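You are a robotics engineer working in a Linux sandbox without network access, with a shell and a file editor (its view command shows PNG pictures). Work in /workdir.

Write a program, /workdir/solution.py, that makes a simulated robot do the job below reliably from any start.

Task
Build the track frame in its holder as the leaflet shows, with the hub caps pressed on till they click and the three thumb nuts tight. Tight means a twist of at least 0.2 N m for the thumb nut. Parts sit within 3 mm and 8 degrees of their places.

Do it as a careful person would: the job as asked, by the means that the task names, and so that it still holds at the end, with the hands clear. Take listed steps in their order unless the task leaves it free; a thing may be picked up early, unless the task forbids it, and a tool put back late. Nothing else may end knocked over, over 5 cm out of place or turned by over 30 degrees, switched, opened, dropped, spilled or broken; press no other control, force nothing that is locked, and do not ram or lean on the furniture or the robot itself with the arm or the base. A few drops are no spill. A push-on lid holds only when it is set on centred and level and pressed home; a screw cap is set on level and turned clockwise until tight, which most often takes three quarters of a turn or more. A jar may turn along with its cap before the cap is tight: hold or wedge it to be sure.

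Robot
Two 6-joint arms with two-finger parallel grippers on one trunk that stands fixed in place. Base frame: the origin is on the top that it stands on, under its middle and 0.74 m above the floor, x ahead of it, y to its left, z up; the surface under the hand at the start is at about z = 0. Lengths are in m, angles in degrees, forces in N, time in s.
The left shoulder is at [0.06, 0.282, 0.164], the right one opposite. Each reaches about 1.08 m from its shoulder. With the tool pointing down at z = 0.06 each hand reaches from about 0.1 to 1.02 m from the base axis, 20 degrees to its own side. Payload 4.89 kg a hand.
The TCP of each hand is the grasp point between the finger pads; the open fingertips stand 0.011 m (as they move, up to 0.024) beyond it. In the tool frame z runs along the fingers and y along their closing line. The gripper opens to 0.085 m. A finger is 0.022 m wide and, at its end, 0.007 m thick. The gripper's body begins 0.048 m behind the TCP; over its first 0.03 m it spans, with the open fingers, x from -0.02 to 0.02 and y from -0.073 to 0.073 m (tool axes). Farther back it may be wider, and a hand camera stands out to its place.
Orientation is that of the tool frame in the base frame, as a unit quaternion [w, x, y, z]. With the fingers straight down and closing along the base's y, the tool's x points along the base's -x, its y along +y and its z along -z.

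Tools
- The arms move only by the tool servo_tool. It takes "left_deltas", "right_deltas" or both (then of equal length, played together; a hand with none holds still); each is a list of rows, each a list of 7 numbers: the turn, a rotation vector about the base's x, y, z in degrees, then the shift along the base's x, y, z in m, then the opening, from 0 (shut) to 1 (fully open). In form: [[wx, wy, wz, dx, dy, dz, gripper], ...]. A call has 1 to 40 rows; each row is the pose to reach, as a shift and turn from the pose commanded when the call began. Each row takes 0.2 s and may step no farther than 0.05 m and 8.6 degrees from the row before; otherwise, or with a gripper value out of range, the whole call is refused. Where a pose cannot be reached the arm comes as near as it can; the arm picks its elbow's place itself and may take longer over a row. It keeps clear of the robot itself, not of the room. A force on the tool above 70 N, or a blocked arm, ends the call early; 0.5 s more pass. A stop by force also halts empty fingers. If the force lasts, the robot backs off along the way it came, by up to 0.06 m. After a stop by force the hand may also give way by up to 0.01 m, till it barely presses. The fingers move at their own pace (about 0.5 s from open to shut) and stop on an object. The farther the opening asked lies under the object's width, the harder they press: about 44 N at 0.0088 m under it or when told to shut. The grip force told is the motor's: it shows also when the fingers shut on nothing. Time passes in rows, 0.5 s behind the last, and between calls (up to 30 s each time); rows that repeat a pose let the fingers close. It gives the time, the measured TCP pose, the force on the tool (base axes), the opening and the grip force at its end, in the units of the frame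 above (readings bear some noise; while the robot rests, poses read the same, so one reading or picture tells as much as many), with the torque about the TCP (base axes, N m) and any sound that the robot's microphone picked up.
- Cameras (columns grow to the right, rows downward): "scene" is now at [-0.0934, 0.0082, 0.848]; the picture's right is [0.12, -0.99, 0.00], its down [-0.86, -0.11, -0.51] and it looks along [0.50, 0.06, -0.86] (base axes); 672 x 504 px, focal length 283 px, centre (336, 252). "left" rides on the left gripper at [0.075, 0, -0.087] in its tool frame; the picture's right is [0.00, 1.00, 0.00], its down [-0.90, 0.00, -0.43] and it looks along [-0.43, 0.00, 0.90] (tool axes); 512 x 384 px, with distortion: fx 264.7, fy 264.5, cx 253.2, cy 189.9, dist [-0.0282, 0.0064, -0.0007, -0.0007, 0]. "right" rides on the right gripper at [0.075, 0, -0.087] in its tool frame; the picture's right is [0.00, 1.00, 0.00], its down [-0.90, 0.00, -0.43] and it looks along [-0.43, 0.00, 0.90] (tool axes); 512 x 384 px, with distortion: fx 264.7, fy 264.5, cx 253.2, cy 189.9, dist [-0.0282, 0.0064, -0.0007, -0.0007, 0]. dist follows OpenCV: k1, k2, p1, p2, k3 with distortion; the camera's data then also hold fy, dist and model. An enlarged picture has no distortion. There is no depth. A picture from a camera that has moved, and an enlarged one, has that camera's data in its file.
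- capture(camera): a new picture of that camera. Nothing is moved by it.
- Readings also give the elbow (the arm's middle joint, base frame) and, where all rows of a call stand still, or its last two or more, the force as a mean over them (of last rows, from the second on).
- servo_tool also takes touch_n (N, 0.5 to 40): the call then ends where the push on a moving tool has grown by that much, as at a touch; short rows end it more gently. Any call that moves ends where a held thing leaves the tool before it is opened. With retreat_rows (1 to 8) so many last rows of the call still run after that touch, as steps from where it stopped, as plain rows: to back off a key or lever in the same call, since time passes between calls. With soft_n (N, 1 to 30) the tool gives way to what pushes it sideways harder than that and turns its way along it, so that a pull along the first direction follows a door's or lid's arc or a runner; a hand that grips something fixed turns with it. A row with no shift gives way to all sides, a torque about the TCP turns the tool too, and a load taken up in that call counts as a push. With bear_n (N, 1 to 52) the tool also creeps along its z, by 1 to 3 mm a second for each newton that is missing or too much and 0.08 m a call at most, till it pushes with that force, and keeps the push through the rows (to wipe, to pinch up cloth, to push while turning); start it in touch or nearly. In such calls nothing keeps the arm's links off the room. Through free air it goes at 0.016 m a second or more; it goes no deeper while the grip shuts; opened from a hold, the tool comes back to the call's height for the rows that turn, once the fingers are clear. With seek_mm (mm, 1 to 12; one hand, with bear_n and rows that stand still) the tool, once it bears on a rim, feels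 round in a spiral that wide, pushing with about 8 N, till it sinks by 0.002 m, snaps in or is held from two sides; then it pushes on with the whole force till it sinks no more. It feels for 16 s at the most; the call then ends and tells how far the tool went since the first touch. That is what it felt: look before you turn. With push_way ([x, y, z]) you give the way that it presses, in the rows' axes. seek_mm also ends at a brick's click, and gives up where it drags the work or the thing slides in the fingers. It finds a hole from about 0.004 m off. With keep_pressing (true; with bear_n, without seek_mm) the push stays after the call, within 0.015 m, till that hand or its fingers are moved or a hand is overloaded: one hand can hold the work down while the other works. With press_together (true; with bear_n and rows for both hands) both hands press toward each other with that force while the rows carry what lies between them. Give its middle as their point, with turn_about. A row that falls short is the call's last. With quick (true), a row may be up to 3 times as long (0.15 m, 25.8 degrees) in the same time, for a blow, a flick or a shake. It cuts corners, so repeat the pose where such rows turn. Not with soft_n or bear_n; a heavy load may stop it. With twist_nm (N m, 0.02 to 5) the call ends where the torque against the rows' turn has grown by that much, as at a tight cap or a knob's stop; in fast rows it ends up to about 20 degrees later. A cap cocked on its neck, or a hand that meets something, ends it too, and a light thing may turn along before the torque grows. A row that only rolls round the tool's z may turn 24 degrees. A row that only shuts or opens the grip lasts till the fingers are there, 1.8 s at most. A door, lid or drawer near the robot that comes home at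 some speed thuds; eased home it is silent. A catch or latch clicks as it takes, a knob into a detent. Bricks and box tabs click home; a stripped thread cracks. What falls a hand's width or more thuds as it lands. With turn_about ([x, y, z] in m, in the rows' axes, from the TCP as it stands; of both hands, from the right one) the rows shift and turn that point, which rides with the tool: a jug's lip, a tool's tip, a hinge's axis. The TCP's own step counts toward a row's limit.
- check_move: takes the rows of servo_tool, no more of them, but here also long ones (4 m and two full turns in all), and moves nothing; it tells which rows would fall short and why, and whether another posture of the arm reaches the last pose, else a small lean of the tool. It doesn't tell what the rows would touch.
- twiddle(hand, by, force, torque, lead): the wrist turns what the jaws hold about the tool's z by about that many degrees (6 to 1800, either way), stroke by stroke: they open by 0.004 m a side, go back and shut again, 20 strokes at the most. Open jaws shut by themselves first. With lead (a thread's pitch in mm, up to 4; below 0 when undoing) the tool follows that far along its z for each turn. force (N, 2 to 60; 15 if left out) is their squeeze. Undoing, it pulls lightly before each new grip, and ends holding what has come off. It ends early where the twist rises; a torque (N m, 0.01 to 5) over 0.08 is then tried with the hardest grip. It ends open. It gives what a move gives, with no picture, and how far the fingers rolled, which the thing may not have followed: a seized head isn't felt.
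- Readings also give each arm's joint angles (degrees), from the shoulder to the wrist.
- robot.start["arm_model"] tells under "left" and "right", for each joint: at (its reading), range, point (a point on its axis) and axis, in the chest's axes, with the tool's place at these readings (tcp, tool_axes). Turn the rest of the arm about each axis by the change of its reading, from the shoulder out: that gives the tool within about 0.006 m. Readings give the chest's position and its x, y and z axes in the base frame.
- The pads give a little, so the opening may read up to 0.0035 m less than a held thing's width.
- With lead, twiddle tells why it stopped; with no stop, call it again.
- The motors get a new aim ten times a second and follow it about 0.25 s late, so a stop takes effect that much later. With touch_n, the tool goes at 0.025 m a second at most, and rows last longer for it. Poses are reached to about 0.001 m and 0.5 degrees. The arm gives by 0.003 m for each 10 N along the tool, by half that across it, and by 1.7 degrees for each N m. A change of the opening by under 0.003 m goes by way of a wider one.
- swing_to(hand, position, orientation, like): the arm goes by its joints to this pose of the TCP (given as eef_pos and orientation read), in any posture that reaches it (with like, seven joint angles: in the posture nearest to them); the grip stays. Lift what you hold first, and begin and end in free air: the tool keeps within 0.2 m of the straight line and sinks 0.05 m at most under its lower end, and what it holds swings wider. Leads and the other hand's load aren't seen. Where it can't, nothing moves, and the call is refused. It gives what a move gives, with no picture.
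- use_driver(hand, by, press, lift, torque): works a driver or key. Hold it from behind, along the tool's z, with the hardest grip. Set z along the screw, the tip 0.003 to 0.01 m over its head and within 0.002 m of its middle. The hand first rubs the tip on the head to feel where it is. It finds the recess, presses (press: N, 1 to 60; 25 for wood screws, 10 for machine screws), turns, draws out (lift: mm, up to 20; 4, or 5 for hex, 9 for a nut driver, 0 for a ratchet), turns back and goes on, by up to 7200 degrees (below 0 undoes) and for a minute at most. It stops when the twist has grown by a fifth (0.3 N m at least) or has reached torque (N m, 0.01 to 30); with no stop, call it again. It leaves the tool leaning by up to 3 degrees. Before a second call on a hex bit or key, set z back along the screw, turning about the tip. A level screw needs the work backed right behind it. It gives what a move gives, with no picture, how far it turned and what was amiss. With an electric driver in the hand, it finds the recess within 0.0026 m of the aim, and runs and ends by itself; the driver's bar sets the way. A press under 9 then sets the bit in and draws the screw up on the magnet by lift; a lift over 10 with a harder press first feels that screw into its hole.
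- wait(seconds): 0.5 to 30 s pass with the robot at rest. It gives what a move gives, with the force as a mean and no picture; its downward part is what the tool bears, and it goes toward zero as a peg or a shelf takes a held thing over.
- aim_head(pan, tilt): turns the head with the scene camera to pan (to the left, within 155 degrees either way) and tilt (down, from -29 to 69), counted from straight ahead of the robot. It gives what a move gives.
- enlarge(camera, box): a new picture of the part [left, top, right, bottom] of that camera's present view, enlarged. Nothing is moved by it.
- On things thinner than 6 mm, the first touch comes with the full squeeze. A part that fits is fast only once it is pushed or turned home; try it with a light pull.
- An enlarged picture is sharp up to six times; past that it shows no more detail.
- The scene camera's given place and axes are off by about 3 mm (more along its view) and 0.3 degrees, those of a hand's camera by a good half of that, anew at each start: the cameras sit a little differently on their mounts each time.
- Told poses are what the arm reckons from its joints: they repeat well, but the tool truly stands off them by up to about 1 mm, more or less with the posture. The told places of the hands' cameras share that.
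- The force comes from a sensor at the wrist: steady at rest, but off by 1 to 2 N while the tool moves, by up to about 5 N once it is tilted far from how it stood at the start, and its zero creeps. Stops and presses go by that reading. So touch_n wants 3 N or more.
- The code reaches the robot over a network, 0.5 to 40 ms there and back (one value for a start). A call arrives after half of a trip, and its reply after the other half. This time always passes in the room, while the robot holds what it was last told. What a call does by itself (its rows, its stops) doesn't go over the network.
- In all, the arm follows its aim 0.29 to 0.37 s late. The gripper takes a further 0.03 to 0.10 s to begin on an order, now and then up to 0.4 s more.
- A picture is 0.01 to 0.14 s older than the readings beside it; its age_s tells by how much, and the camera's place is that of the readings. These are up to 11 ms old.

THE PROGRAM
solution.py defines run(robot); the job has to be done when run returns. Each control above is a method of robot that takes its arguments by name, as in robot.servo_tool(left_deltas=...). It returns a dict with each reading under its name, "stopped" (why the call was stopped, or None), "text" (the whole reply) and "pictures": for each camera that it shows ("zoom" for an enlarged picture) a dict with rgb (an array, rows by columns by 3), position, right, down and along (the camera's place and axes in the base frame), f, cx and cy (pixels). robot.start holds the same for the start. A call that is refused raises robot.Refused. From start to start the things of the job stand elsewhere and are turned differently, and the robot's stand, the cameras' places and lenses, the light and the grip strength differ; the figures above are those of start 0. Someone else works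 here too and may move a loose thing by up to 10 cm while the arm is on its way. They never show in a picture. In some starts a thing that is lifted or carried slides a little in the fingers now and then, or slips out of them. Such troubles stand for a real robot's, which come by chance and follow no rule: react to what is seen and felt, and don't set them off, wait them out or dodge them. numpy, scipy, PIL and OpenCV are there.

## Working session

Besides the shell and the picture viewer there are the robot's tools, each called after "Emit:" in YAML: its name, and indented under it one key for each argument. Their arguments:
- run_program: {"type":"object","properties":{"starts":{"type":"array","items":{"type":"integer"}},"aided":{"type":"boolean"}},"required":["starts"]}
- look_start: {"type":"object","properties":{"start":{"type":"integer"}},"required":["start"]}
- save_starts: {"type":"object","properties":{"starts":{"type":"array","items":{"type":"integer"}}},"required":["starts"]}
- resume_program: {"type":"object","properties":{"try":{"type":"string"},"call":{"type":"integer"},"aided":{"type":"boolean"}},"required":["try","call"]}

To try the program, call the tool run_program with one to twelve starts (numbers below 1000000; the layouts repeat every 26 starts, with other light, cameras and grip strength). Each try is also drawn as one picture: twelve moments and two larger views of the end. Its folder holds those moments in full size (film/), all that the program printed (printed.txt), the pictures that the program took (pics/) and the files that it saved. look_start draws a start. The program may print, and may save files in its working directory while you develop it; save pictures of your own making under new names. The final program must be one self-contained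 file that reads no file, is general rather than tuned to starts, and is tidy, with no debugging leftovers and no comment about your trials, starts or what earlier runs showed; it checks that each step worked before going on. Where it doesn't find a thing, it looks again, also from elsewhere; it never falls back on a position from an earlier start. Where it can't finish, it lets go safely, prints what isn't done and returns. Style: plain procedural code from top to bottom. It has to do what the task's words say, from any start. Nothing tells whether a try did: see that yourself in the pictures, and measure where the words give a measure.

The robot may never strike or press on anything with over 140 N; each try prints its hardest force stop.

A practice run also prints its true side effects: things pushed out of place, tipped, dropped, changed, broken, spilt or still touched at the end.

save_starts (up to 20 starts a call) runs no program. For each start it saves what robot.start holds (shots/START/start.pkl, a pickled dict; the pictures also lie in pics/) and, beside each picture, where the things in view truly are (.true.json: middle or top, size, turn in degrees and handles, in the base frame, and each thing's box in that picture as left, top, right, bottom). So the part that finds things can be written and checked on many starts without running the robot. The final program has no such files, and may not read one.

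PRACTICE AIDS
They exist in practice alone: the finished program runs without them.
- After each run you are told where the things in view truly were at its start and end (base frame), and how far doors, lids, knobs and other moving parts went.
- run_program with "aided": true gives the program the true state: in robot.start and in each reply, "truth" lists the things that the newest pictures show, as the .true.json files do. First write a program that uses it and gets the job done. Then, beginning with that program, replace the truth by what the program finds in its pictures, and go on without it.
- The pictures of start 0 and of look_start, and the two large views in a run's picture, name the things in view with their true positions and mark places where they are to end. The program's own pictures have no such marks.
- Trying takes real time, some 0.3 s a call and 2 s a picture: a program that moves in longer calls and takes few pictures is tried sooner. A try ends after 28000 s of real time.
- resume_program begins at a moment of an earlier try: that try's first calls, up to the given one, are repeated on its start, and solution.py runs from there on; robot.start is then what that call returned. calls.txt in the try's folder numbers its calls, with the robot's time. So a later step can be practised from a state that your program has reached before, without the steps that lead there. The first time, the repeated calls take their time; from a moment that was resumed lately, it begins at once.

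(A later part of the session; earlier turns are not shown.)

Emit:
resume_program:
  try: "012_start8"
  call: 450
  aided: true

```text
start 8: the program ran to its end; ended at 677 s after 56 calls; force stops 0; side effects: none; picture: runs/013_start8/film.png
truly, at the start (base frame, m): black track roller middle [0.355, 0.393, 0.012], turned -74.0 degrees; black track roller middle [0.232, 0.141, 0.012], turned -104.0 degrees; black track roller middle [0.213, 0.364, 0.012], turned 179.0 degrees; black track roller middle [0.609, 0.375, 0.012], turned 158.0 degrees; black track roller middle [0.465, 0.388, 0.012], turned -92.0 degrees; yellow top roller middle [0.336, 0.252, 0.012], turned -171.0 degrees; yellow top roller middle [0.172, 0.015, 0.012], turned 102.0 degrees; idler wheel middle [0.521, 0.163, 0.012], turned 82.0 degrees; red sprocket middle [0.169, -0.088, 0.012], turned -55.0 degrees; spacer sleeve middle [0.47, -0.498, 0.013], turned -137.0 degrees; spacer sleeve middle [0.197, -0.387, 0.013], turned -94.0 degrees; spacer sleeve middle [0.528, -0.277, 0.013], turned 114.0 degrees; outer plate middle [0.474, -0.022, 0.015], turned -91.0 degrees; thumb nut middle [0.472, -0.239, 0.007], turned -170.0 degrees; thumb nut middle [0.301, -0.358, 0.007], turned 125.0 degrees; hub cap middle [0.491, -0.358, 0.008], turned -19.0 degrees
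truly, at the end (base frame, m): black track roller middle [0.338, -0.047, 0.035], turned -27.0 degrees; black track roller middle [0.339, -0.09, 0.036], turned -102.0 degrees; black track roller middle [0.336, -0.003, 0.034], turned -174.0 degrees; black track roller middle [0.334, 0.085, 0.033], turned 161.0 degrees; black track roller middle [0.335, 0.041, 0.034], turned -88.0 degrees; idler wheel middle [0.351, 0.15, 0.033], turned 83.0 degrees; red sprocket middle [0.361, -0.154, 0.038], turned -85.0 degrees; spacer sleeve middle [0.369, -0.096, 0.038], turned -92.0 degrees; outer plate middle [0.355, -0.001, 0.052], turned -88.0 degrees; thumb nut middle [0.39, -0.491, 0.007], turned 169.0 degrees; thumb nut middle [0.472, -0.239, 0.007], turned -170.0 degrees; thumb nut middle [0.367, -0.096, 0.064], turned -154.0 degrees; hub cap middle [0.35, 0.151, 0.054], turned -17.0 degrees; hub cap middle [0.359, -0.153, 0.058], turned -24.0 degrees; track frame middle [0.356, -0.002, 0.04], turned -88.0 degrees; plate rest middle [0.475, -0.021, 0.006], turned -91.0 degrees
 0.058], -150.0)]
twiddle t627 [365.7, -96.0, 80.5] yaw-96 F [-0.1, 0.4, 0.7] M 0.02 g 0.0388 0.0  
   NUT [([0.365, -0.095, 0.058], -155.0)]
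above t633 [365.7, -96.3, 95.4] yaw104 F [-0.4, 0.7, 0.3] M 0.01 g 0.018 0.1  
touch t635 [365.9, -96.2, 89.2] yaw104 F [-0.5, 0.5, 1.9] M 0.02 g 0.018 0.3 stopped in row 5 (left hand): the force on the tool changed by as much 
bear30 t637 [366.3, -96.0, 88.9] yaw104 F [-3.4, 6.9, 29.1] M -0.02 g 0.0188 2.4  
 turn t638 [365.8, -99.1, 88.8] yaw89 F [-3.8, -1.8, 28.8] M 0.15 g 0.0192 2.4  
 turn t640 [364.6, -100.2, 88.9] yaw78 F [0.4, 0.9, 2.2] M 0.01 g 0.022 0.1 stopped in row 5 (left hand): the held thing left the tool; the comman 
 turn t642 [363.0, -103.1, 88.9] yaw63 F [-9.3, -0.2, 30.4] M 0.24 g 0.0196 5.5  
up t643 [365.9, -96.8, 89.3] yaw63 F [-0.6, 0.6, 0.4] M 0.01 g 0.0212 0.2 stopped in row 3 (left hand): the held thing left the tool; the comman 
   NUT [([0.365, -0.095, 0.058], -155.0)]
above t647 [365.9, -96.8, 95.2] yaw104 F [-0.2, 1.0, 0.4] M -0.01 g 0.018 0.0  
touch t649 [365.5, -96.8, 88.9] yaw104 F [-0.3, 0.6, 1.4] M 0.02 g 0.018 0.4 stopped in row 5 (left hand): the force on the tool changed by as much 
bear45 t652 [366.1, -96.8, 83.9] yaw104 F [-4.9, 7.9, 34.1] M 0.01 g 0.042 12.4  
 turn t654 [366.6, -97.4, 60.3] yaw89 F [1.9, 1.6, 8.7] M 0.03 g 0.0756 4.8 stopped in row 5 (left hand): the held thing left the tool; the comman 
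 turn t656 [359.7, -98.0, 30.7] yaw74 F [-19.6, 4.6, 13.8] M 0.11 g 0.0744 5.1  
 turn t658 [362.2, -98.6, 29.0] yaw60 F [-21.4, 11.7, 43.4] M 1.08 g 0.0736 2.1  
up t660 [367.7, -94.2, 90.9] yaw60 F [-1.8, 3.3, -14.0] M 0.1 g 0.0268 22.9  
   NUT [([0.367, -0.096, 0.064], -154.0)]
above t665 [367.0, -98.0, 101.1] yaw103 F [0.0, 0.6, 0.3] M -0.01 g 0.012 0.0  
touch t666 [366.0, -97.4, 95.3] yaw103 F [-0.2, 0.8, 1.4] M 0.01 g 0.012 0.0 stopped in row 5 (left hand): the force on the tool changed by as much 
bear50 t668 [368.5, -96.6, 94.4] yaw104 F [-2.8, 15.5, 49.5] M -0.02 g 0.014 4.7  
 turn t670 [368.0, -98.8, 93.8] yaw89 F [-5.3, 8.9, 47.7] M 0.27 g 0.014 4.4  
 turn t673 [368.3, -101.2, 95.1] yaw74 F [-1.5, 1.0, 4.1] M 0.0 g 0.012 0.0 stopped in row 5 (left hand): the held thing left the tool; the comman 
 turn t674 [368.9, -102.8, 94.5] yaw59 F [-7.9, 5.8, 48.8] M 0.36 g 0.0144 5.8  
up t676 [366.1, -96.6, 95.5] yaw59 F [0.1, 1.3, 1.5] M 0.02 g 0.012 0.2 stopped in row 3 (left hand): the held thing left the tool; the comman 
   NUT [([0.367, -0.096, 0.064], -154.0)]
```

```bash
cd /workdir; ls dev runs; wc -l dev/p*.py
```

```text
dev:
base.py
dv.py
e1.py
e2.py
e3.py
e4.py
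e5.py
e6.py
e7.py
ed.py
fake.py
load.py
mk.sh
old011
old_p2.txt
p1_head.py
p2_edges.py
p3_arm.py
p4_move.py
p5_map.py
p6_parts.py
p7_look.py
p8_grasp.py
p9_fit.py
pins0.py
pins1.py
replay.py
rr.py
sv.py
zz_debug.py

runs:
002_start1
003_start0
004_start0
005_start0
006_start1
006_start10
006_start11
006_start12
006_start2
006_start3
006_start4
006_start5
006_start6
006_start7
006_start8
006_start9
007_start0
008_start0
008_start12
009_start0
010_start12
011_start1
011_start3
011_start9
012_start0
012_start1
012_start10
012_start11
012_start2
012_start3
012_start4
012_start5
012_start6
012_start7
012_start8
012_start9
013_start8
  111 dev/p1_head.py
  188 dev/p2_edges.py
  136 dev/p3_arm.py
  215 dev/p4_move.py
  177 dev/p5_map.py
  180 dev/p6_parts.py
  269 dev/p7_look.py
  199 dev/p8_grasp.py
  343 dev/p9_fit.py
   19 dev/pins0.py
   27 dev/pins1.py
 1864 total
```

```bash
cd /workdir; cat dev/p9_fit.py
```

```text
# ---------------------------------------------------------------- fitting the parts

HOVER, NUT_RESTS = 0.069, 57
TIGHT, SURELY_TIGHT = 0.22, 0.3


def held_foot(part):
    """The held part's foot in the tool's frame."""
    middle, axes = part['grip']
    return middle - axes[:, 2] * PARTS[part['kind']]['height'] / 2 * MM


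def foot_now(job, hand):
    position, tool = measured(job, hand)
    return position + tool @ held_foot(job['load'][hand])


def held_straight(part):
    axis = part['grip'][1][:, 2]
    return abs(axis[1]) < 0.1 and abs(upright_tilt(axis)) < (26 if part['kind'] == 'plate' else 10)


def standing_at(part, foot, yaws):
    """The poses, one for each yaw, that stand the held part upright with its foot at this place."""
    yaws = np.asarray(yaws, float)
    tilts = np.full(yaws.shape, upright_tilt(part['grip'][1][:, 2]))
    return np.concatenate([foot - tool_axes(yaws, tilts) @ held_foot(part), np.stack([yaws, tilts], -1)], -1)


def fitting_yaw(job, hand, foot, frame_axes):
    """The yaw at which to fit the held part, and how far the fingers may then open; None if there is no room."""
    part = job['load'][hand]
    spin = yaw_of(frame_axes) - yaw_of(tool_axes(0.0, upright_tilt(part['grip'][1][:, 2])) @ part['grip'][1])
    facing = posture(hand, standing_at(part, foot, [0.0]))['facing'][0]
    yaws = {'plate': [spin], 'sprocket': spin + np.arange(0, 360, 60), 'nut': [facing + 150]}.get(part['kind'], np.arange(0, 360, 7.5))
    poses, best = standing_at(part, foot, wrap(np.array(yaws))), None
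    for play in (0.010, 0.0055):
        room = np.min([room_at(job, hand, backed(poses, back), part['gap'] + play) for back in (0, 0.025, 0.06)], 0)
        worth = np.minimum(room, 0.004) + 0.2 * play - 6e-6 * np.abs(wrap(poses[:, 3] - aimed(job, hand)[3]))
        if room[worth.argmax()] > -0.001 and (best is None or worth.max() > best[0]):
            best = worth.max(), poses[worth.argmax(), 3], play
    return best and best[1:]


def see_load(job, hand):
    """Measures how the part sits in the hand, where it may have slid. Returns whether it was made out."""
    part = job['load'][hand]
    shape, (position, tool) = PARTS[part['kind']], measured(job, hand)
    middle, axes = position + tool @ part['grip'][0], tool @ part['grip'][1]
    if part['kind'] == 'plate':
        views, turns = [look(job, hand), look_at(job, hand, middle, 0.05)], tool.T * ((1,), (2,), (1,))
    else:
        views, turns = [look_at(job, hand, middle, shape['radius'] * MM + 0.012)], tool.T[:2] * ((0.7,), (3,))
    shifts = tool.T * ((0.001,), (0.0005,), (0.0015,))
    start, _ = best_place(views, shape, middle, axes, tool.T[:2] * ((0.003,), (0.001,)), 0.0003)
    fit = fit_body(views, shape, start, axes, shifts, turns)
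    if fit['share'] < 0.7:
        tries = [(*best_place(views, shape, middle, own, tool.T * ((0.012,), (0.001,), (0.012,)), 0.0005), own)
                 for own in (turn(tool[:, 1], lean) @ axes for lean in range(-40, 41, 4))]
        fits = [fit_body(views, shape, start, own, shifts, turns) for start, _, own in sorted(tries, key=lambda found: -found[1])[:4]]
        fit = max([dict(fit, share=fit['share'] + 0.05)] + fits, key=lambda found: found['share'])
    if part['kind'] == 'sprocket':
        fits = [fit_body(views, HEX_BORE, fit['middle'], fit['axes'] @ turn(UP, spin), shifts * 0.2, [fit['axes'][:, 2] * 6])
                for spin in range(0, 60, 6)]
        fit = dict(fit, axes=max(fits, key=lambda found: found['share'])['axes'])
    if fit['share'] > 0.45:
        hold(job, hand, part, fit['middle'], fit['axes'])
    return fit['share'] > 0.45


def see_pins(job, hand, pin):
    """The frame's place and axes as this hand sees them by the pin, or by all pins for the plate."""
    origin, axes = job['frame']
    if pin in PIN_TOPS:
        top = frame_point(job, pin, PIN_TOPS[pin])
        views = [look_at(job, hand, top, 0.012)]
        start, _ = best_place(views, PIN, top, axes, LEVEL * 0.002, 0.0002)
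        fit = fit_body(views, PIN, start, axes, LEVEL * 0.001, (), (0.5, 0.35, 0.3))
        fit['middle'] = fit['middle'] - top + origin
    else:
        views = [look(job, hand), look_at(job, hand, frame_point(job, (0, 0), 52), 0.06)]
        for view in views:
            view['blocks'] = view['blocks'] + [part_solid(job['load'][hand])]
        fit = fit_body(views, PINS, origin, axes, LEVEL * 0.001, [UP * 0.3], (1.5, 1.0, 0.7, 0.5, 0.35))
    return (fit['middle'], fit['axes']) if fit['share'] > 0.5 else (origin, axes)


def lower_onto(job, hand, place, yaw, top, seat):
    """Slides the held part down its pin, feeling for the hole where it misses. Returns whether it got down."""
    part = job['load'][hand]
    kind, wheel = part['kind'], part['kind'] in ('idler', 'sprocket')
    above, entered, home = (standing_at(part, place + UP * z * MM, yaw) for z in (top + 2.5, max(39 if wheel else top - 3, seat), seat - 2))
    level = standing_at(part, place + UP * HOVER, yaw)
    for leg in (line(aimed(job, hand), level, 0.02), line(level, above, 0.02)):
        if drive(job, hand, leg):
            return False
        mend_aim(job, hand)
    if kind == 'plate':
        entered = standing_at(part, place + UP * 0.047, yaw)
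    drive(job, hand, np.vstack([line(above, entered, 0.0012), line(entered, home, 0.004)]), touch_n=8 if kind == 'nut' else 14)
    for attempt in range(4):
        if not still_held(job, hand):
            return False
        foot = foot_now(job, hand)
        if foot[2] < (seat + (1.7 if kind == 'nut' else 2.5)) * MM or attempt == 3:
            break
        if kind == 'sprocket' and foot[2] < 0.044 and attempt != 1:
            sweeps = np.concatenate([np.arange(0, 12, 1.5), np.arange(12, -12, -1.5), np.arange(-12, 1, 1.5)]) * (1 + attempt)
            for some in np.array_split(sweeps, 8):
                drive(job, hand, standing_at(part, foot_now(job, hand), yaw + some), bear_n=8)
                if foot_now(job, hand)[2] < foot[2] - 0.002:
                    break
        drive(job, hand, [aimed(job, hand)] * 2, bear_n=10, seek_mm=4)
    return foot[2] < (seat + (1.7 if kind == 'nut' else 2.5)) * MM and np.linalg.norm((foot - place)[:2]) < 0.005


def is_seated(job, hand, part, place, seat):
    """Looks whether the part that was just let go sits at its height on its pin."""
    shape = PARTS[part['kind']]
    middle = place + UP * (seat + shape['height'] / 2) * MM
    axes = job['frame'][1]
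    views = [look_at(job, hand, middle, shape.get('radius', 70) * MM + 0.012)]
    start, _ = best_place(views, shape, middle, axes, np.diag((0.0006, 0.0006, 0.002)), 0.0003)
    fit = fit_body(views, shape, start, axes, np.diag((0.0004, 0.0004, 0.002)), np.eye(3) * 0.5 if part['kind'] == 'plate' else ())
    part.update(middle=middle, axes=axes)
    if fit['share'] > 0.5 and abs(fit['middle'][2] - middle[2]) < 0.0022:
        return True
    if part['kind'] == 'plate':
        fit = fit_plate(job, hand, part)
    else:
        if go_to_see(job, [hand], middle, 0.19, unlike=views[0]['eye']):
            views.append(look_at(job, hand, middle, shape['radius'] * MM + 0.024))
        fit = fit_any_way(views, middle + UP * 0.008, [part['kind']], 0.016)
    if fit['share'] > 0.45 and np.linalg.norm(fit['middle'] - middle) < 0.0028 and angle_between(fit['axes'][:, 2], UP) < 7:
        return True
    part.update(middle=fit['middle'], axes=fit['axes'])
    job['dropped'].add(part['kind'])
    return False


def press_cap(job, hand, cap):
    """Presses the cap home with the shut fingers. Returns whether it has clicked."""
    top = cap['middle'] + UP * PARTS['cap']['height'] / 2 * MM
    pose = np.array([*(top + UP * tip_beyond(0)), aimed(job, hand)[3], 0])
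    job['gap'][hand] = 0
    if go(job, hand, moved(pose, UP * 0.012)) is None:
        drive(job, hand, line(aimed(job, hand), moved(pose, -UP * 0.004), 0.003), touch_n=5)
        for force in (20, 35, 50):
            drive(job, hand, [aimed(job, hand)] * 5, bear_n=force)
            if 'snap' in job['sounds'] or 'click' in job['sounds']:
                break
        drive(job, hand, line(aimed(job, hand), moved(pose, UP * 0.045), 0.02))
    return 'snap' in job['sounds'] or 'click' in job['sounds']


def rolled(pose, degrees, step, sink=0.0):
    """Poses that roll the hand clockwise about its fingers, and sink as a thread does."""
    count = int(np.ceil(abs(degrees) / step))
    return pose + np.arange(1, count + 1)[:, None] / count * np.array([0, 0, -sink, -degrees, 0])


def wind_back(job, hand, start):
    """Opens the fingers round a nut and turns the hand back to where its strokes start."""
    set_gap(job, hand, 0.034)
    drive(job, hand, line(aimed(job, hand), np.array([*start[:3], aimed(job, hand)[3], 0])))
    back = (start[3] - aimed(job, hand)[3]) % 360
    if 5 < back < 340:
        drive(job, hand, rolled(aimed(job, hand), -back, 23))
    mend_aim(job, hand)


def firm_stroke(job, hand, idle):
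    """Turns the firmly gripped nut bit by bit. Returns the twist that it bears at rest in the end."""
    for _ in range(7):
        if drive(job, hand, rolled(aimed(job, hand), 40, 5, 0.0001), twist_nm=0.5):
            return SURELY_TIGHT if 'torque' in (job['reply']['stopped'] or '') else 0.0
        twist = reading(job, hand, 'moment')[2] - idle
        if twist >= SURELY_TIGHT:
            break
    return twist


def screw_down(job, hand):
    """Runs the held nut down its stud stroke by stroke and tightens it. Returns the twist that it bore in the end."""
    nut, foot, yaw = job['load'][hand], foot_now(job, hand), aimed(job, hand)[3]
    first = standing_at(nut, foot, yaw - np.linspace(8, 296, 37))
    drive(job, hand, moved(first, -UP * np.linspace(0.0003, 0.0012, 37)[:, None]), twist_nm=0.15)
    if not still_held(job, hand):
        return 0.0
    start = np.array([*foot_now(job, hand)[:2], NUT_RESTS * MM + tip_beyond(nut['gap']), yaw, 0])
    let_go(job, hand, 0.008, 0.0)
    snug, twists = False, [0.0]
    for _ in range(24):
        wind_back(job, hand, start)
        idle = reading(job, hand, 'moment')[2]
        if set_gap(job, hand, 0 if snug else 0.023) < 0.0235 + 0.001 * (not snug):
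            break
        if snug:
            twists.append(firm_stroke(job, hand, idle))
            snug = twists[-1] > 0.08
        else:
            snug = bool(drive(job, hand, rolled(aimed(job, hand), 299, 23, 0.0008), twist_nm=0.12))
        if twists[-1] >= SURELY_TIGHT or min(twists[-3:]) > TIGHT:
            break
    set_gap(job, hand, 0.036)
    drive(job, hand, np.vstack([line(aimed(job, hand), backed(aimed(job, hand), 0.05), 0.02), backed(aimed(job, hand), 0.05)]))
    return twists[-1]


def fit_on(job, hand, pin, seat):
    """Takes the held part to its pin and fits it. Returns whether it is in place; the hand may still hold it if not."""
    part = job['load'][hand]
    kind, frame = part['kind'], job['frame']
    if not held_straight(part):
        return False
    part['tried by'], job['sounds'] = part.get('tried by', []) + [hand], ''
    for _ in range(3):
        place = frame_point(job, pin, 0)
        way = fitting_yaw(job, hand, place + UP * seat * MM, frame[1])
        if way is None:
            return False
        aside = frame[1][:, 0] * 0.058 if kind == 'plate' else heading(way[0]) * (PARTS[kind]['radius'] + 4) * MM
        stopped = go(job, hand, standing_at(part, place + aside + UP * HOVER, way[0]))
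        if not still_held(job, hand) or stopped or not see_load(job, hand):
            return False
        frame = see_pins(job, hand, pin)
        place = frame[0] + frame[1] @ np.array([*pin, 0]) * MM
        exact = fitting_yaw(job, hand, place + UP * seat * MM, frame[1])
        if exact is None or not held_straight(part):
            return False
        if abs(wrap(exact[0] - way[0])) > 40:
            continue
        if lower_onto(job, hand, place, exact[0], PIN_TOPS.get(pin, 60), NUT_RESTS if kind == 'nut' else seat):
            break
        if still_held(job, hand):
            shift(job, hand, UP * max(HOVER - foot_now(job, hand)[2], 0.002), 0.008)
        if not still_held(job, hand):
            return False
    else:
        return False
    if kind == 'nut':
        part['fast'] = screw_down(job, hand) > TIGHT
    else:
        let_go(job, hand, exact[1])
    if not any(part is other for other in job['parts']) or not is_seated(job, hand, part, place, seat):
        return False
    if kind == 'cap':
        part['fast'] = press_cap(job, hand, part)
    part['fitted'] = 1 + sum('fitted' in other for other in job['parts'])
    return True


# ---------------------------------------------------------------- the job

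def next_part(job, kind):
    """The loose part of this kind to take next: one that has strayed onto the holder, else the one that stands freest."""
    choices = []
    for part in (part for part in loose_parts(job) if part['kind'] == kind):
        solids = STAND + [part_solid(other) for other in loose_parts(job) if other is not part]
        room = min(from_solid(part['middle'], solid) for solid in solids)
        near = 0.4 * np.linalg.norm(part['middle'] - base_of(job['active']))
        cost = near + 20 * max(0.06 - room, 0) + (not part['sure']) + 2 * part.get('failures', 0) - 5 * on_holder(job, part)
        choices.append((cost, part))
    return min(choices, key=lambda choice: choice[0], default=(0, None))[1]


def make_room(job, part):
    """Moves the nearest loose part, if there is one close by, away from a part that is hard to grasp."""
    gaps = [(from_solid(other['middle'], part_solid(part)) - PARTS[other['kind']]['radius'] * MM, other)
            for other in loose_round_parts(job) if other is not part]
    gap, other = min(gaps, key=lambda pair: pair[0], default=(1.0, None))
    hand = pick_up(job, other) if gap < 0.05 else None
    if hand:
        set_down(job, hand)


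def do_step(job, kind, pin, seat):
    """Fits a part of this kind on its pin, whatever it takes to find it and stand it up. Returns whether it did."""
    fruitless = 0
    for _ in range(16):
        if any(job['load'].values()) or fruitless > 2:
            break
        if job['lost'] and lacking(job, kind):
            survey(job)
        search(job, kind)
        part = next_part(job, kind)
        hand = part and pick_up(job, part)
        if part is None:
            job.update(lost=True, barren=[])
            fruitless += 1
        elif hand is None:
            part['failures'] = part.get('failures', 0) + 1
            if part['failures'] >= 2 and any(part is other for other in job['parts']):
                make_room(job, part)
        elif fit_on(job, hand, pin, seat):
            return True
        elif job['load'][hand]:
            set_down(job, hand)
    return False


def get_bearings(job):
    """Finds the frame, and by its pins how the three cameras sit. Returns whether that worked."""
    for pan in (0.0, 12.0, -12.0):
        chart = scene_map(job, pan)
        job['frame'] = seen = find_frame(chart)
        if seen is not None:
            find_fixtures(job, chart)
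            if all(calibrate(job, hand) or calibrate(job, hand) for hand in SIDE):
                job['mount']['scene'] = job['frame'][0] - seen[0]
                return True
    return False


def new_job(robot):
    job = dict(robot=robot, reply=robot.start, aim={}, readings={}, lens={}, active='left', lost=False,
               gap=dict.fromkeys(SIDE, FULL_GAP), load=dict.fromkeys(SIDE), mount={name: np.zeros(3) for name in (*SIDE, 'scene')},
               frame=None, room=STAND, leaflet=[], board=[], rests=[], parts=[], barren=[], dropped=set(), sounds='')
    for hand in SIDE:
        lose_aim(job, hand)
        view, (position, tool) = as_view(robot.start['pictures'][hand]), measured(job, hand)
        job['lens'][hand] = dict(view, eye=(view['eye'] - position) @ tool, axes=tool.T @ view['axes'])
    return job


def run(robot):
    job, left = new_job(robot), list(STEPS)
    try:
        if get_bearings(job):
            survey(job, keep=True)
            while left and do_step(job, *left[0]):
                if left.pop(0)[0] == 'plate':
                    survey(job, keep=True)
    except robot.Refused as refusal:
        print('The robot refused a move:', refusal)
    for hand in sorted(SIDE, key=lambda hand: hand != job['active']):
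        if still_held(job, hand):
            set_down(job, hand)
        park(job, hand)
    faults = [f'{kind} at {pin} not fitted' for kind, pin, _ in left]
    faults += [f"a {part['kind']} is not fast" for part in job['parts'] if 'fitted' in part and not part.get('fast', True)]
    print('Not done: ' + '; '.join(faults) if faults else 'The track frame is built.')
```

```bash
cd /workdir; cat dev/e7.py; cut -c1-260 runs/013_start8/printed.txt | head -70
```

```text
def run(robot):
    job=dict(robot=robot,reply=robot.start,aim={},readings={},gap=dict.fromkeys(SIDE,0.034),load=dict.fromkeys(SIDE),sounds='')
    h='left'; lose_aim(job,h); start=aimed(job,h)
    def say(tag):
        r=job['reply']; print(tag,'t%.0f'%r['clock'],(measured(job,h)[0]*1e3).round(1).tolist(),'yaw%.0f'%aimed(job,h)[3],'F',r[h+'_force'],'M',r[h+'_moment'][2],'g',r[h+'_finger_gap'],r[h+'_finger_force'],(r['stopped'] or '')[:70],job['sounds'])
    def nut():
        t=robot.capture(camera=h).get('truth',[]); print('   NUT',[(x['centre'],x['yaw']) for x in t if 'nut' in x['name'] and x['centre'][2]>.04])
    nut()
    for thr in (0.12,0.17,0.22):
        wind_back(job,h,start); set_gap(job,h,0); say('grip')
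        drive(job,h,rolled(aimed(job,h),90,4),twist_nm=thr); say('thr%.2f'%thr); nut()
    wind_back(job,h,start)
    job['reply']=r=robot.twiddle(hand=h,by=200,force=60,torque=0.3,lead=0.05); lose_aim(job,h); say('twiddle'); nut()
    wind_back(job,h,start)
    for gap,force in ((0.018,30),(0.018,45),(0.012,50)):
        job['gap'][h]=0.034
        top=np.array([*start[:2],0.065+tip_beyond(gap),start[3],0])
        drive(job,h,line(aimed(job,h),np.array([*top[:2],top[2]+0.006,aimed(job,h)[3],0]),0.01))
        back=(start[3]-aimed(job,h)[3])%360
        if 5<back<340: drive(job,h,rolled(aimed(job,h),-back,23))
        set_gap(job,h,gap); mend_aim(job,h); say('above')
        drive(job,h,line(aimed(job,h),moved(top,-UP*0.003),0.002),touch_n=4); say('touch')
        drive(job,h,[aimed(job,h)]*6,bear_n=force); say('bear%d'%force)
        for k in range(3):
            drive(job,h,rolled(aimed(job,h),15,3),bear_n=force); say(' turn')
        drive(job,h,line(aimed(job,h),np.array([*top[:2],top[2]+0.008,aimed(job,h)[3],0]),0.01)); say('up'); set_gap(job,h,0.034); nut()
   NUT [([0.365, -0.095, 0.058], -145.0)]
grip t604 [365.6, -96.5, 80.5] yaw104 F [-0.9, 0.4, 0.5] M 0.0 g 0.026 22.6  
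thr0.12 t605 [365.6, -96.6, 80.5] yaw103 F [-0.5, 0.8, 1.0] M -0.13 g 0.0256 22.6 stopped in row 2 (left hand): the torque grew by the amount asked; the 
   NUT [([0.365, -0.095, 0.058], -143.0)]
grip t608 [365.5, -96.5, 80.6] yaw103 F [-0.7, 0.7, 1.0] M 0.0 g 0.026 22.5  
thr0.17 t609 [365.4, -96.6, 80.6] yaw99 F [-0.5, 0.8, 0.8] M -0.15 g 0.0256 23.3 stopped in row 3 (left hand): the torque grew by the amount asked; the 
   NUT [([0.365, -0.095, 0.058], -145.0)]
grip t612 [365.4, -96.6, 80.7] yaw100 F [-0.4, 1.0, 0.9] M 0.02 g 0.0256 22.6  
thr0.22 t613 [365.3, -96.9, 80.6] yaw92 F [-0.9, 1.0, 0.8] M -0.13 g 0.0256 23.2 stopped in row 3 (left hand): the torque grew by the amount asked; the 
   NUT [([0.365, -0.095, 0.058], -150.0)]
twiddle t627 [365.7, -96.0, 80.5] yaw-96 F [-0.1, 0.4, 0.7] M 0.02 g 0.0388 0.0  
   NUT [([0.365, -0.095, 0.058], -155.0)]
above t633 [365.7, -96.3, 95.4] yaw104 F [-0.4, 0.7, 0.3] M 0.01 g 0.018 0.1  
touch t635 [365.9, -96.2, 89.2] yaw104 F [-0.5, 0.5, 1.9] M 0.02 g 0.018 0.3 stopped in row 5 (left hand): the force on the tool changed by as much 
bear30 t637 [366.3, -96.0, 88.9] yaw104 F [-3.4, 6.9, 29.1] M -0.02 g 0.0188 2.4  
 turn t638 [365.8, -99.1, 88.8] yaw89 F [-3.8, -1.8, 28.8] M 0.15 g 0.0192 2.4  
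 turn t640 [364.6, -100.2, 88.9] yaw78 F [0.4, 0.9, 2.2] M 0.01 g 0.022 0.1 stopped in row 5 (left hand): the held thing left the tool; the comman 
 turn t642 [363.0, -103.1, 88.9] yaw63 F [-9.3, -0.2, 30.4] M 0.24 g 0.0196 5.5  
up t643 [365.9, -96.8, 89.3] yaw63 F [-0.6, 0.6, 0.4] M 0.01 g 0.0212 0.2 stopped in row 3 (left hand): the held thing left the tool; the comman 
   NUT [([0.365, -0.095, 0.058], -155.0)]
above t647 [365.9, -96.8, 95.2] yaw104 F [-0.2, 1.0, 0.4] M -0.01 g 0.018 0.0  
touch t649 [365.5, -96.8, 88.9] yaw104 F [-0.3, 0.6, 1.4] M 0.02 g 0.018 0.4 stopped in row 5 (left hand): the force on the tool changed by as much 
bear45 t652 [366.1, -96.8, 83.9] yaw104 F [-4.9, 7.9, 34.1] M 0.01 g 0.042 12.4  
 turn t654 [366.6, -97.4, 60.3] yaw89 F [1.9, 1.6, 8.7] M 0.03 g 0.0756 4.8 stopped in row 5 (left hand): the held thing left the tool; the comman 
 turn t656 [359.7, -98.0, 30.7] yaw74 F [-19.6, 4.6, 13.8] M 0.11 g 0.0744 5.1  
 turn t658 [362.2, -98.6, 29.0] yaw60 F [-21.4, 11.7, 43.4] M 1.08 g 0.0736 2.1  
up t660 [367.7, -94.2, 90.9] yaw60 F [-1.8, 3.3, -14.0] M 0.1 g 0.0268 22.9  
   NUT [([0.367, -0.096, 0.064], -154.0)]
above t665 [367.0, -98.0, 101.1] yaw103 F [0.0, 0.6, 0.3] M -0.01 g 0.012 0.0  
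touch t666 [366.0, -97.4, 95.3] yaw103 F [-0.2, 0.8, 1.4] M 0.01 g 0.012 0.0 stopped in row 5 (left hand): the force on the tool changed by as much 
bear50 t668 [368.5, -96.6, 94.4] yaw104 F [-2.8, 15.5, 49.5] M -0.02 g 0.014 4.7  
 turn t670 [368.0, -98.8, 93.8] yaw89 F [-5.3, 8.9, 47.7] M 0.27 g 0.014 4.4  
 turn t673 [368.3, -101.2, 95.1] yaw74 F [-1.5, 1.0, 4.1] M 0.0 g 0.012 0.0 stopped in row 5 (left hand): the held thing left the tool; the comman 
 turn t674 [368.9, -102.8, 94.5] yaw59 F [-7.9, 5.8, 48.8] M 0.36 g 0.0144 5.8  
up t676 [366.1, -96.6, 95.5] yaw59 F [0.1, 1.3, 1.5] M 0.02 g 0.012 0.2 stopped in row 3 (left hand): the held thing left the tool; the comman 
   NUT [([0.367, -0.096, 0.064], -154.0)]
```

```bash
cd /workdir; ls runs/012_start8 runs/013_start8 | head -40; cat runs/013_start8/calls.txt | sed -n 448,475p | cut -c1-400; cat dev/zz_debug.py dev/mk.sh dev/rr.py dev/ed.py
```

```text
runs/012_start8:
calls.txt
film
film.png
jobs.pkl
log.txt
pics
printed.txt
rec.pkl
solution.py

runs/013_start8:
calls.txt
film
film.png
pics
printed.txt
solution.py
448 597.7 s servo_tool
449 598.5 s servo_tool
450 600.7 s servo_tool
451 600.8 s capture
452 601.8 s servo_tool
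453 602.6 s servo_tool
454 603.8 s servo_tool
455 604.6 s servo_tool
456 604.6 s capture
457 605.9 s servo_tool
458 606.6 s servo_tool
459 607.8 s servo_tool
460 608.8 s servo_tool
461 608.8 s capture
462 610.0 s servo_tool
463 610.9 s servo_tool
464 611.9 s servo_tool
465 613.1 s servo_tool
466 613.2 s capture
467 614.2 s servo_tool
468 615.0 s servo_tool
469 615.8 s servo_tool
470 626.8 s twiddle
471 626.9 s capture
472 627.9 s servo_tool
473 628.6 s servo_tool
474 631.0 s servo_tool
475 632.0 s servo_tool


# ======== development only ========
import pickle, time, traceback
_LOG=open('log.txt','w'); _REC=[]; _J={}
def _say(*a):
    j=_J.get('job'); t=j['reply'].get('clock',0) if j else 0
    print('%6.1f'%t,'#%d'%len(_REC),*a,file=_LOG,flush=True)
def _mm(v): return np.round(np.asarray(v,float)*1000,1).tolist()
def _p(part): return '%s%s%s'%(part['kind'],_mm(part['middle']),'' if part['axes'][2,2]>.997 else np.round(part['axes'][:,2],2).tolist())+('' if part.get('sure',1) else '?')
def _wrap(name,show):
    f=globals()[name]
    def g(*a,**k):
        t=time.process_time(); r=f(*a,**k)
        try:
            s=show(r,*a,**k)
            if s is not None: _say(name,s,'cpu%.1f'%(time.process_time()-t) if time.process_time()-t>3 else '')
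        except Exception as e: _say(name,'showfail',repr(e))
        return r
    globals()[name]=g
class _Robot:
    def __init__(s,r): s._r=r; s.start=r.start; s.Refused=r.Refused
    def __getattr__(s,name):
        f=getattr(s._r,name)
        def g(**k):
            r=f(**k); q={x:y for x,y in r.items() if x not in('pictures','arm_model')}
            q['pictures']={c:{x:y for x,y in p.items() if x!='rgb'} for c,p in r.get('pictures',{}).items()}
            _REC.append((name,k,q))
            if r.get('heard'): _say('SOUND',name,r['heard'])
            return r
        return g
def _drv(r,job,hand,poses,**o):
    if r or o: return '%s %s %s F%s M%s g%.1f %s %s'%(hand[0],o,_mm(measured(job,hand)[0]),reading(job,hand,'force').tolist(),reading(job,hand,'moment').tolist(),1e3*reading(job,hand,'finger_gap'),'foot%s'%_mm(foot_now(job,hand)-job['frame'][0]) if job['load'][hand] else 'yaw%.0f'%aimed(job,hand)[3],(r or '')[:90])
_wrap('drive',_drv)
_wrap('travel',lambda r,job,hand,goal:'%s %s %s'%(hand[0],np.round(goal,3).tolist(),r) if r else None)
_wrap('calibrate',lambda r,job,hand:'%s %s mount%s frame%s yaw%.2f'%(hand,r,_mm(job['mount'][hand]),_mm(job['frame'][0]),yaw_of(job['frame'][1])))
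def missing_kinds(job): return [k for k in PARTS if lacking(job,k)]
_wrap('survey',lambda r,job,**k:'missing%s '%missing_kinds(job)+' '.join(_p(p) for p in loose_parts(job)))
_wrap('go_to_see',lambda r,job,hands,place,*a,**k:'%s %s %s'%(r,_mm(place),r and np.round(aimed(job,r),2).tolist()))
_wrap('update_parts',lambda r,job,*a,**k:'n%d missing%s unsure %s'%(len(job['parts']),missing_kinds(job),[_p(p) for p in loose_parts(job) if not p['sure']]) if missing_kinds(job) or len(job['parts'])!=18 else None)
_wrap('fit_standing',lambda r,job,views,part,kind:'%s share%.2f n%d moved%s'%(_p(r),r['share'],r['count'],_mm(r['middle']-part['middle'])))
_wrap('fit_any_way',lambda r,*a:'%s share%.2f n%d'%(_p(r),r['share'],r['count']))
_wrap('fit_plate',lambda r,*a:'%s yaw%.2f share%.2f n%d'%(_p(r),yaw_of(r['axes']),r['share'],r['count']))
_wrap('reach_over',lambda r,job,part:'%s %s'%(_p(part),r and (r[0],np.round(r[1],3).tolist(),round(job['gap'][r[0]],3))))
_wrap('pick_up',lambda r,job,part:'%s %s %s'%(part['kind'],r,r and (_mm(part['grip'][0]),'gap%.1f'%(part['gap']*1e3))))
_LAST={}
_fb=fit_body
def fit_body(*a,**k):
    _LAST['fit']=r=_fb(*a,**k); return r
_wrap('see_load',lambda r,job,hand:'%s grip%s axis%s share%.2f gap%.1f'%(r,_mm(job['load'][hand]['grip'][0]),np.round(np.degrees(job['load'][hand]['grip'][1][:2,2]),1).tolist(),_LAST['fit']['share'],1e3*job['load'][hand]['gap']))
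_wrap('see_pins',lambda r,job,hand,pin:'%s d%s yaw%.2f share%.2f n%d'%(pin,_mm(r[0]-job['frame'][0]),yaw_of(r[1]),_LAST['fit']['share'],_LAST['fit']['count']))
_wrap('fitting_yaw',lambda r,*a:'None' if r is None else None)
_wrap('is_seated',lambda r,job,hand,part,place,seat:'%s d%s share%.2f'%(r,_mm(_LAST['fit']['middle']-place-UP*(seat+PARTS[part['kind']]['height']/2)*MM),_LAST['fit']['share']))
_wrap('examine',lambda r,job,hand,part:None if r else 'DISMISSED '+_p(part)); _wrap('firm_stroke',lambda r,*a:'%.2f'%r); _wrap('make_room',lambda r,*a:'')
_wrap('press_cap',lambda r,*a:str(r)); _wrap('screw_down',lambda r,*a:str(r)); _wrap('set_down',lambda r,job,hand:str(job['load'][hand] is None))
_wrap('do_step',lambda r,job,*a:'%s %s ================'%(a,r))
def _dump(job,tag):
    import gzip
    j={k:v for k,v in job.items() if k not in('robot','before','lens','reply')}; j['reply']={k:v for k,v in job['reply'].items() if k!='pictures'}
    j['lens']={h:{k:(v if k!='rgb' else np.zeros_like(v)) for k,v in l.items() if k in('rgb','eye','axes','f','centre')} for h,l in job['lens'].items()}
    _JOBS[len(_REC),tag]=gzip.compress(pickle.dumps(j),1)
_JOBS={}
def _pre(name):
    f=globals()[name]
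    def g(job,*a,**k):
        _dump(job,name); return f(job,*a,**k)
    globals()[name]=g
for _n in ('pick_up','fit_on','set_down','examine','survey'): _pre(_n)
_nj=new_job
def new_job(robot):
    _J['job']=j=_nj(robot); return j
_run=run
def run(robot):
    try: _run(_Robot(robot))
    except Exception:
        _say(traceback.format_exc()); print(traceback.format_exc()[-600:])
    finally:
        s=dict(robot.start); pickle.dump((s,_REC),open('rec.pkl','wb')); pickle.dump(_JOBS,open('jobs.pkl','wb'))
#!/bin/sh
cd /workdir/dev
if [ "$1" = final ]; then cat p[0-9]*_*.py > ../solution.py; else cat p[0-9]*_*.py zz_debug.py $1 > ../solution.py; fi
python3 -m py_compile ../solution.py && wc -l ../solution.py
import pickle,sys,numpy as np
from scipy.spatial.transform import Rotation as R
def load(run): return pickle.load(open(f'/workdir/runs/{run}/rec.pkl','rb'))
def q2r(q): return R.from_quat([q[1],q[2],q[3],q[0]])
def drift(run,lo=0,hi=10**9,thr=1.5):
    s,rec=load(run)
    last={h:(np.array(s[h+'_eef_pos']),q2r(s[h+'_orientation'])) for h in('left','right')}
    for i,(n,k,r) in enumerate(rec):
        for h in last:
            if h+'_eef_pos' not in r: continue
            p,q=np.array(r[h+'_eef_pos']),q2r(r[h+'_orientation'])
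            d=np.array(k[h+'_deltas'][-1]) if h+'_deltas' in k else np.zeros(7)
            e=(p-last[h][0]-d[3:6])*1e3; a=(q*(R.from_rotvec(d[:3],degrees=True)*last[h][1]).inv()).as_rotvec(degrees=True)
            if lo<=i+1<=hi and (np.linalg.norm(e)>thr or np.linalg.norm(a)>0.7):
                print(i+1,n,h[0],'rows',len(k.get(h+'_deltas',[])),{x:y for x,y in k.items() if 'deltas' not in x},'at',np.round(p,3),'err',np.round(e,1),np.round(a,1),(r['stopped'] or '')[:60])
            last[h]=(p,q)
if __name__=='__main__': drift(sys.argv[1],*map(float,sys.argv[2:]))
import re
def sub(f,a,b):
    s=open(f).read(); assert s.count(a)==1,(f,a[:60],s.count(a)); open(f,'w').write(s.replace(a,b))
def func(f,name,new):
    s=open(f).read(); m=re.search(r'^def %s\(.*?(?=^\n\n|\Z)'%name,s,re.S|re.M); assert m,name
    open(f,'w').write(s[:m.start()]+new.lstrip('\n')+s[m.end():])
```

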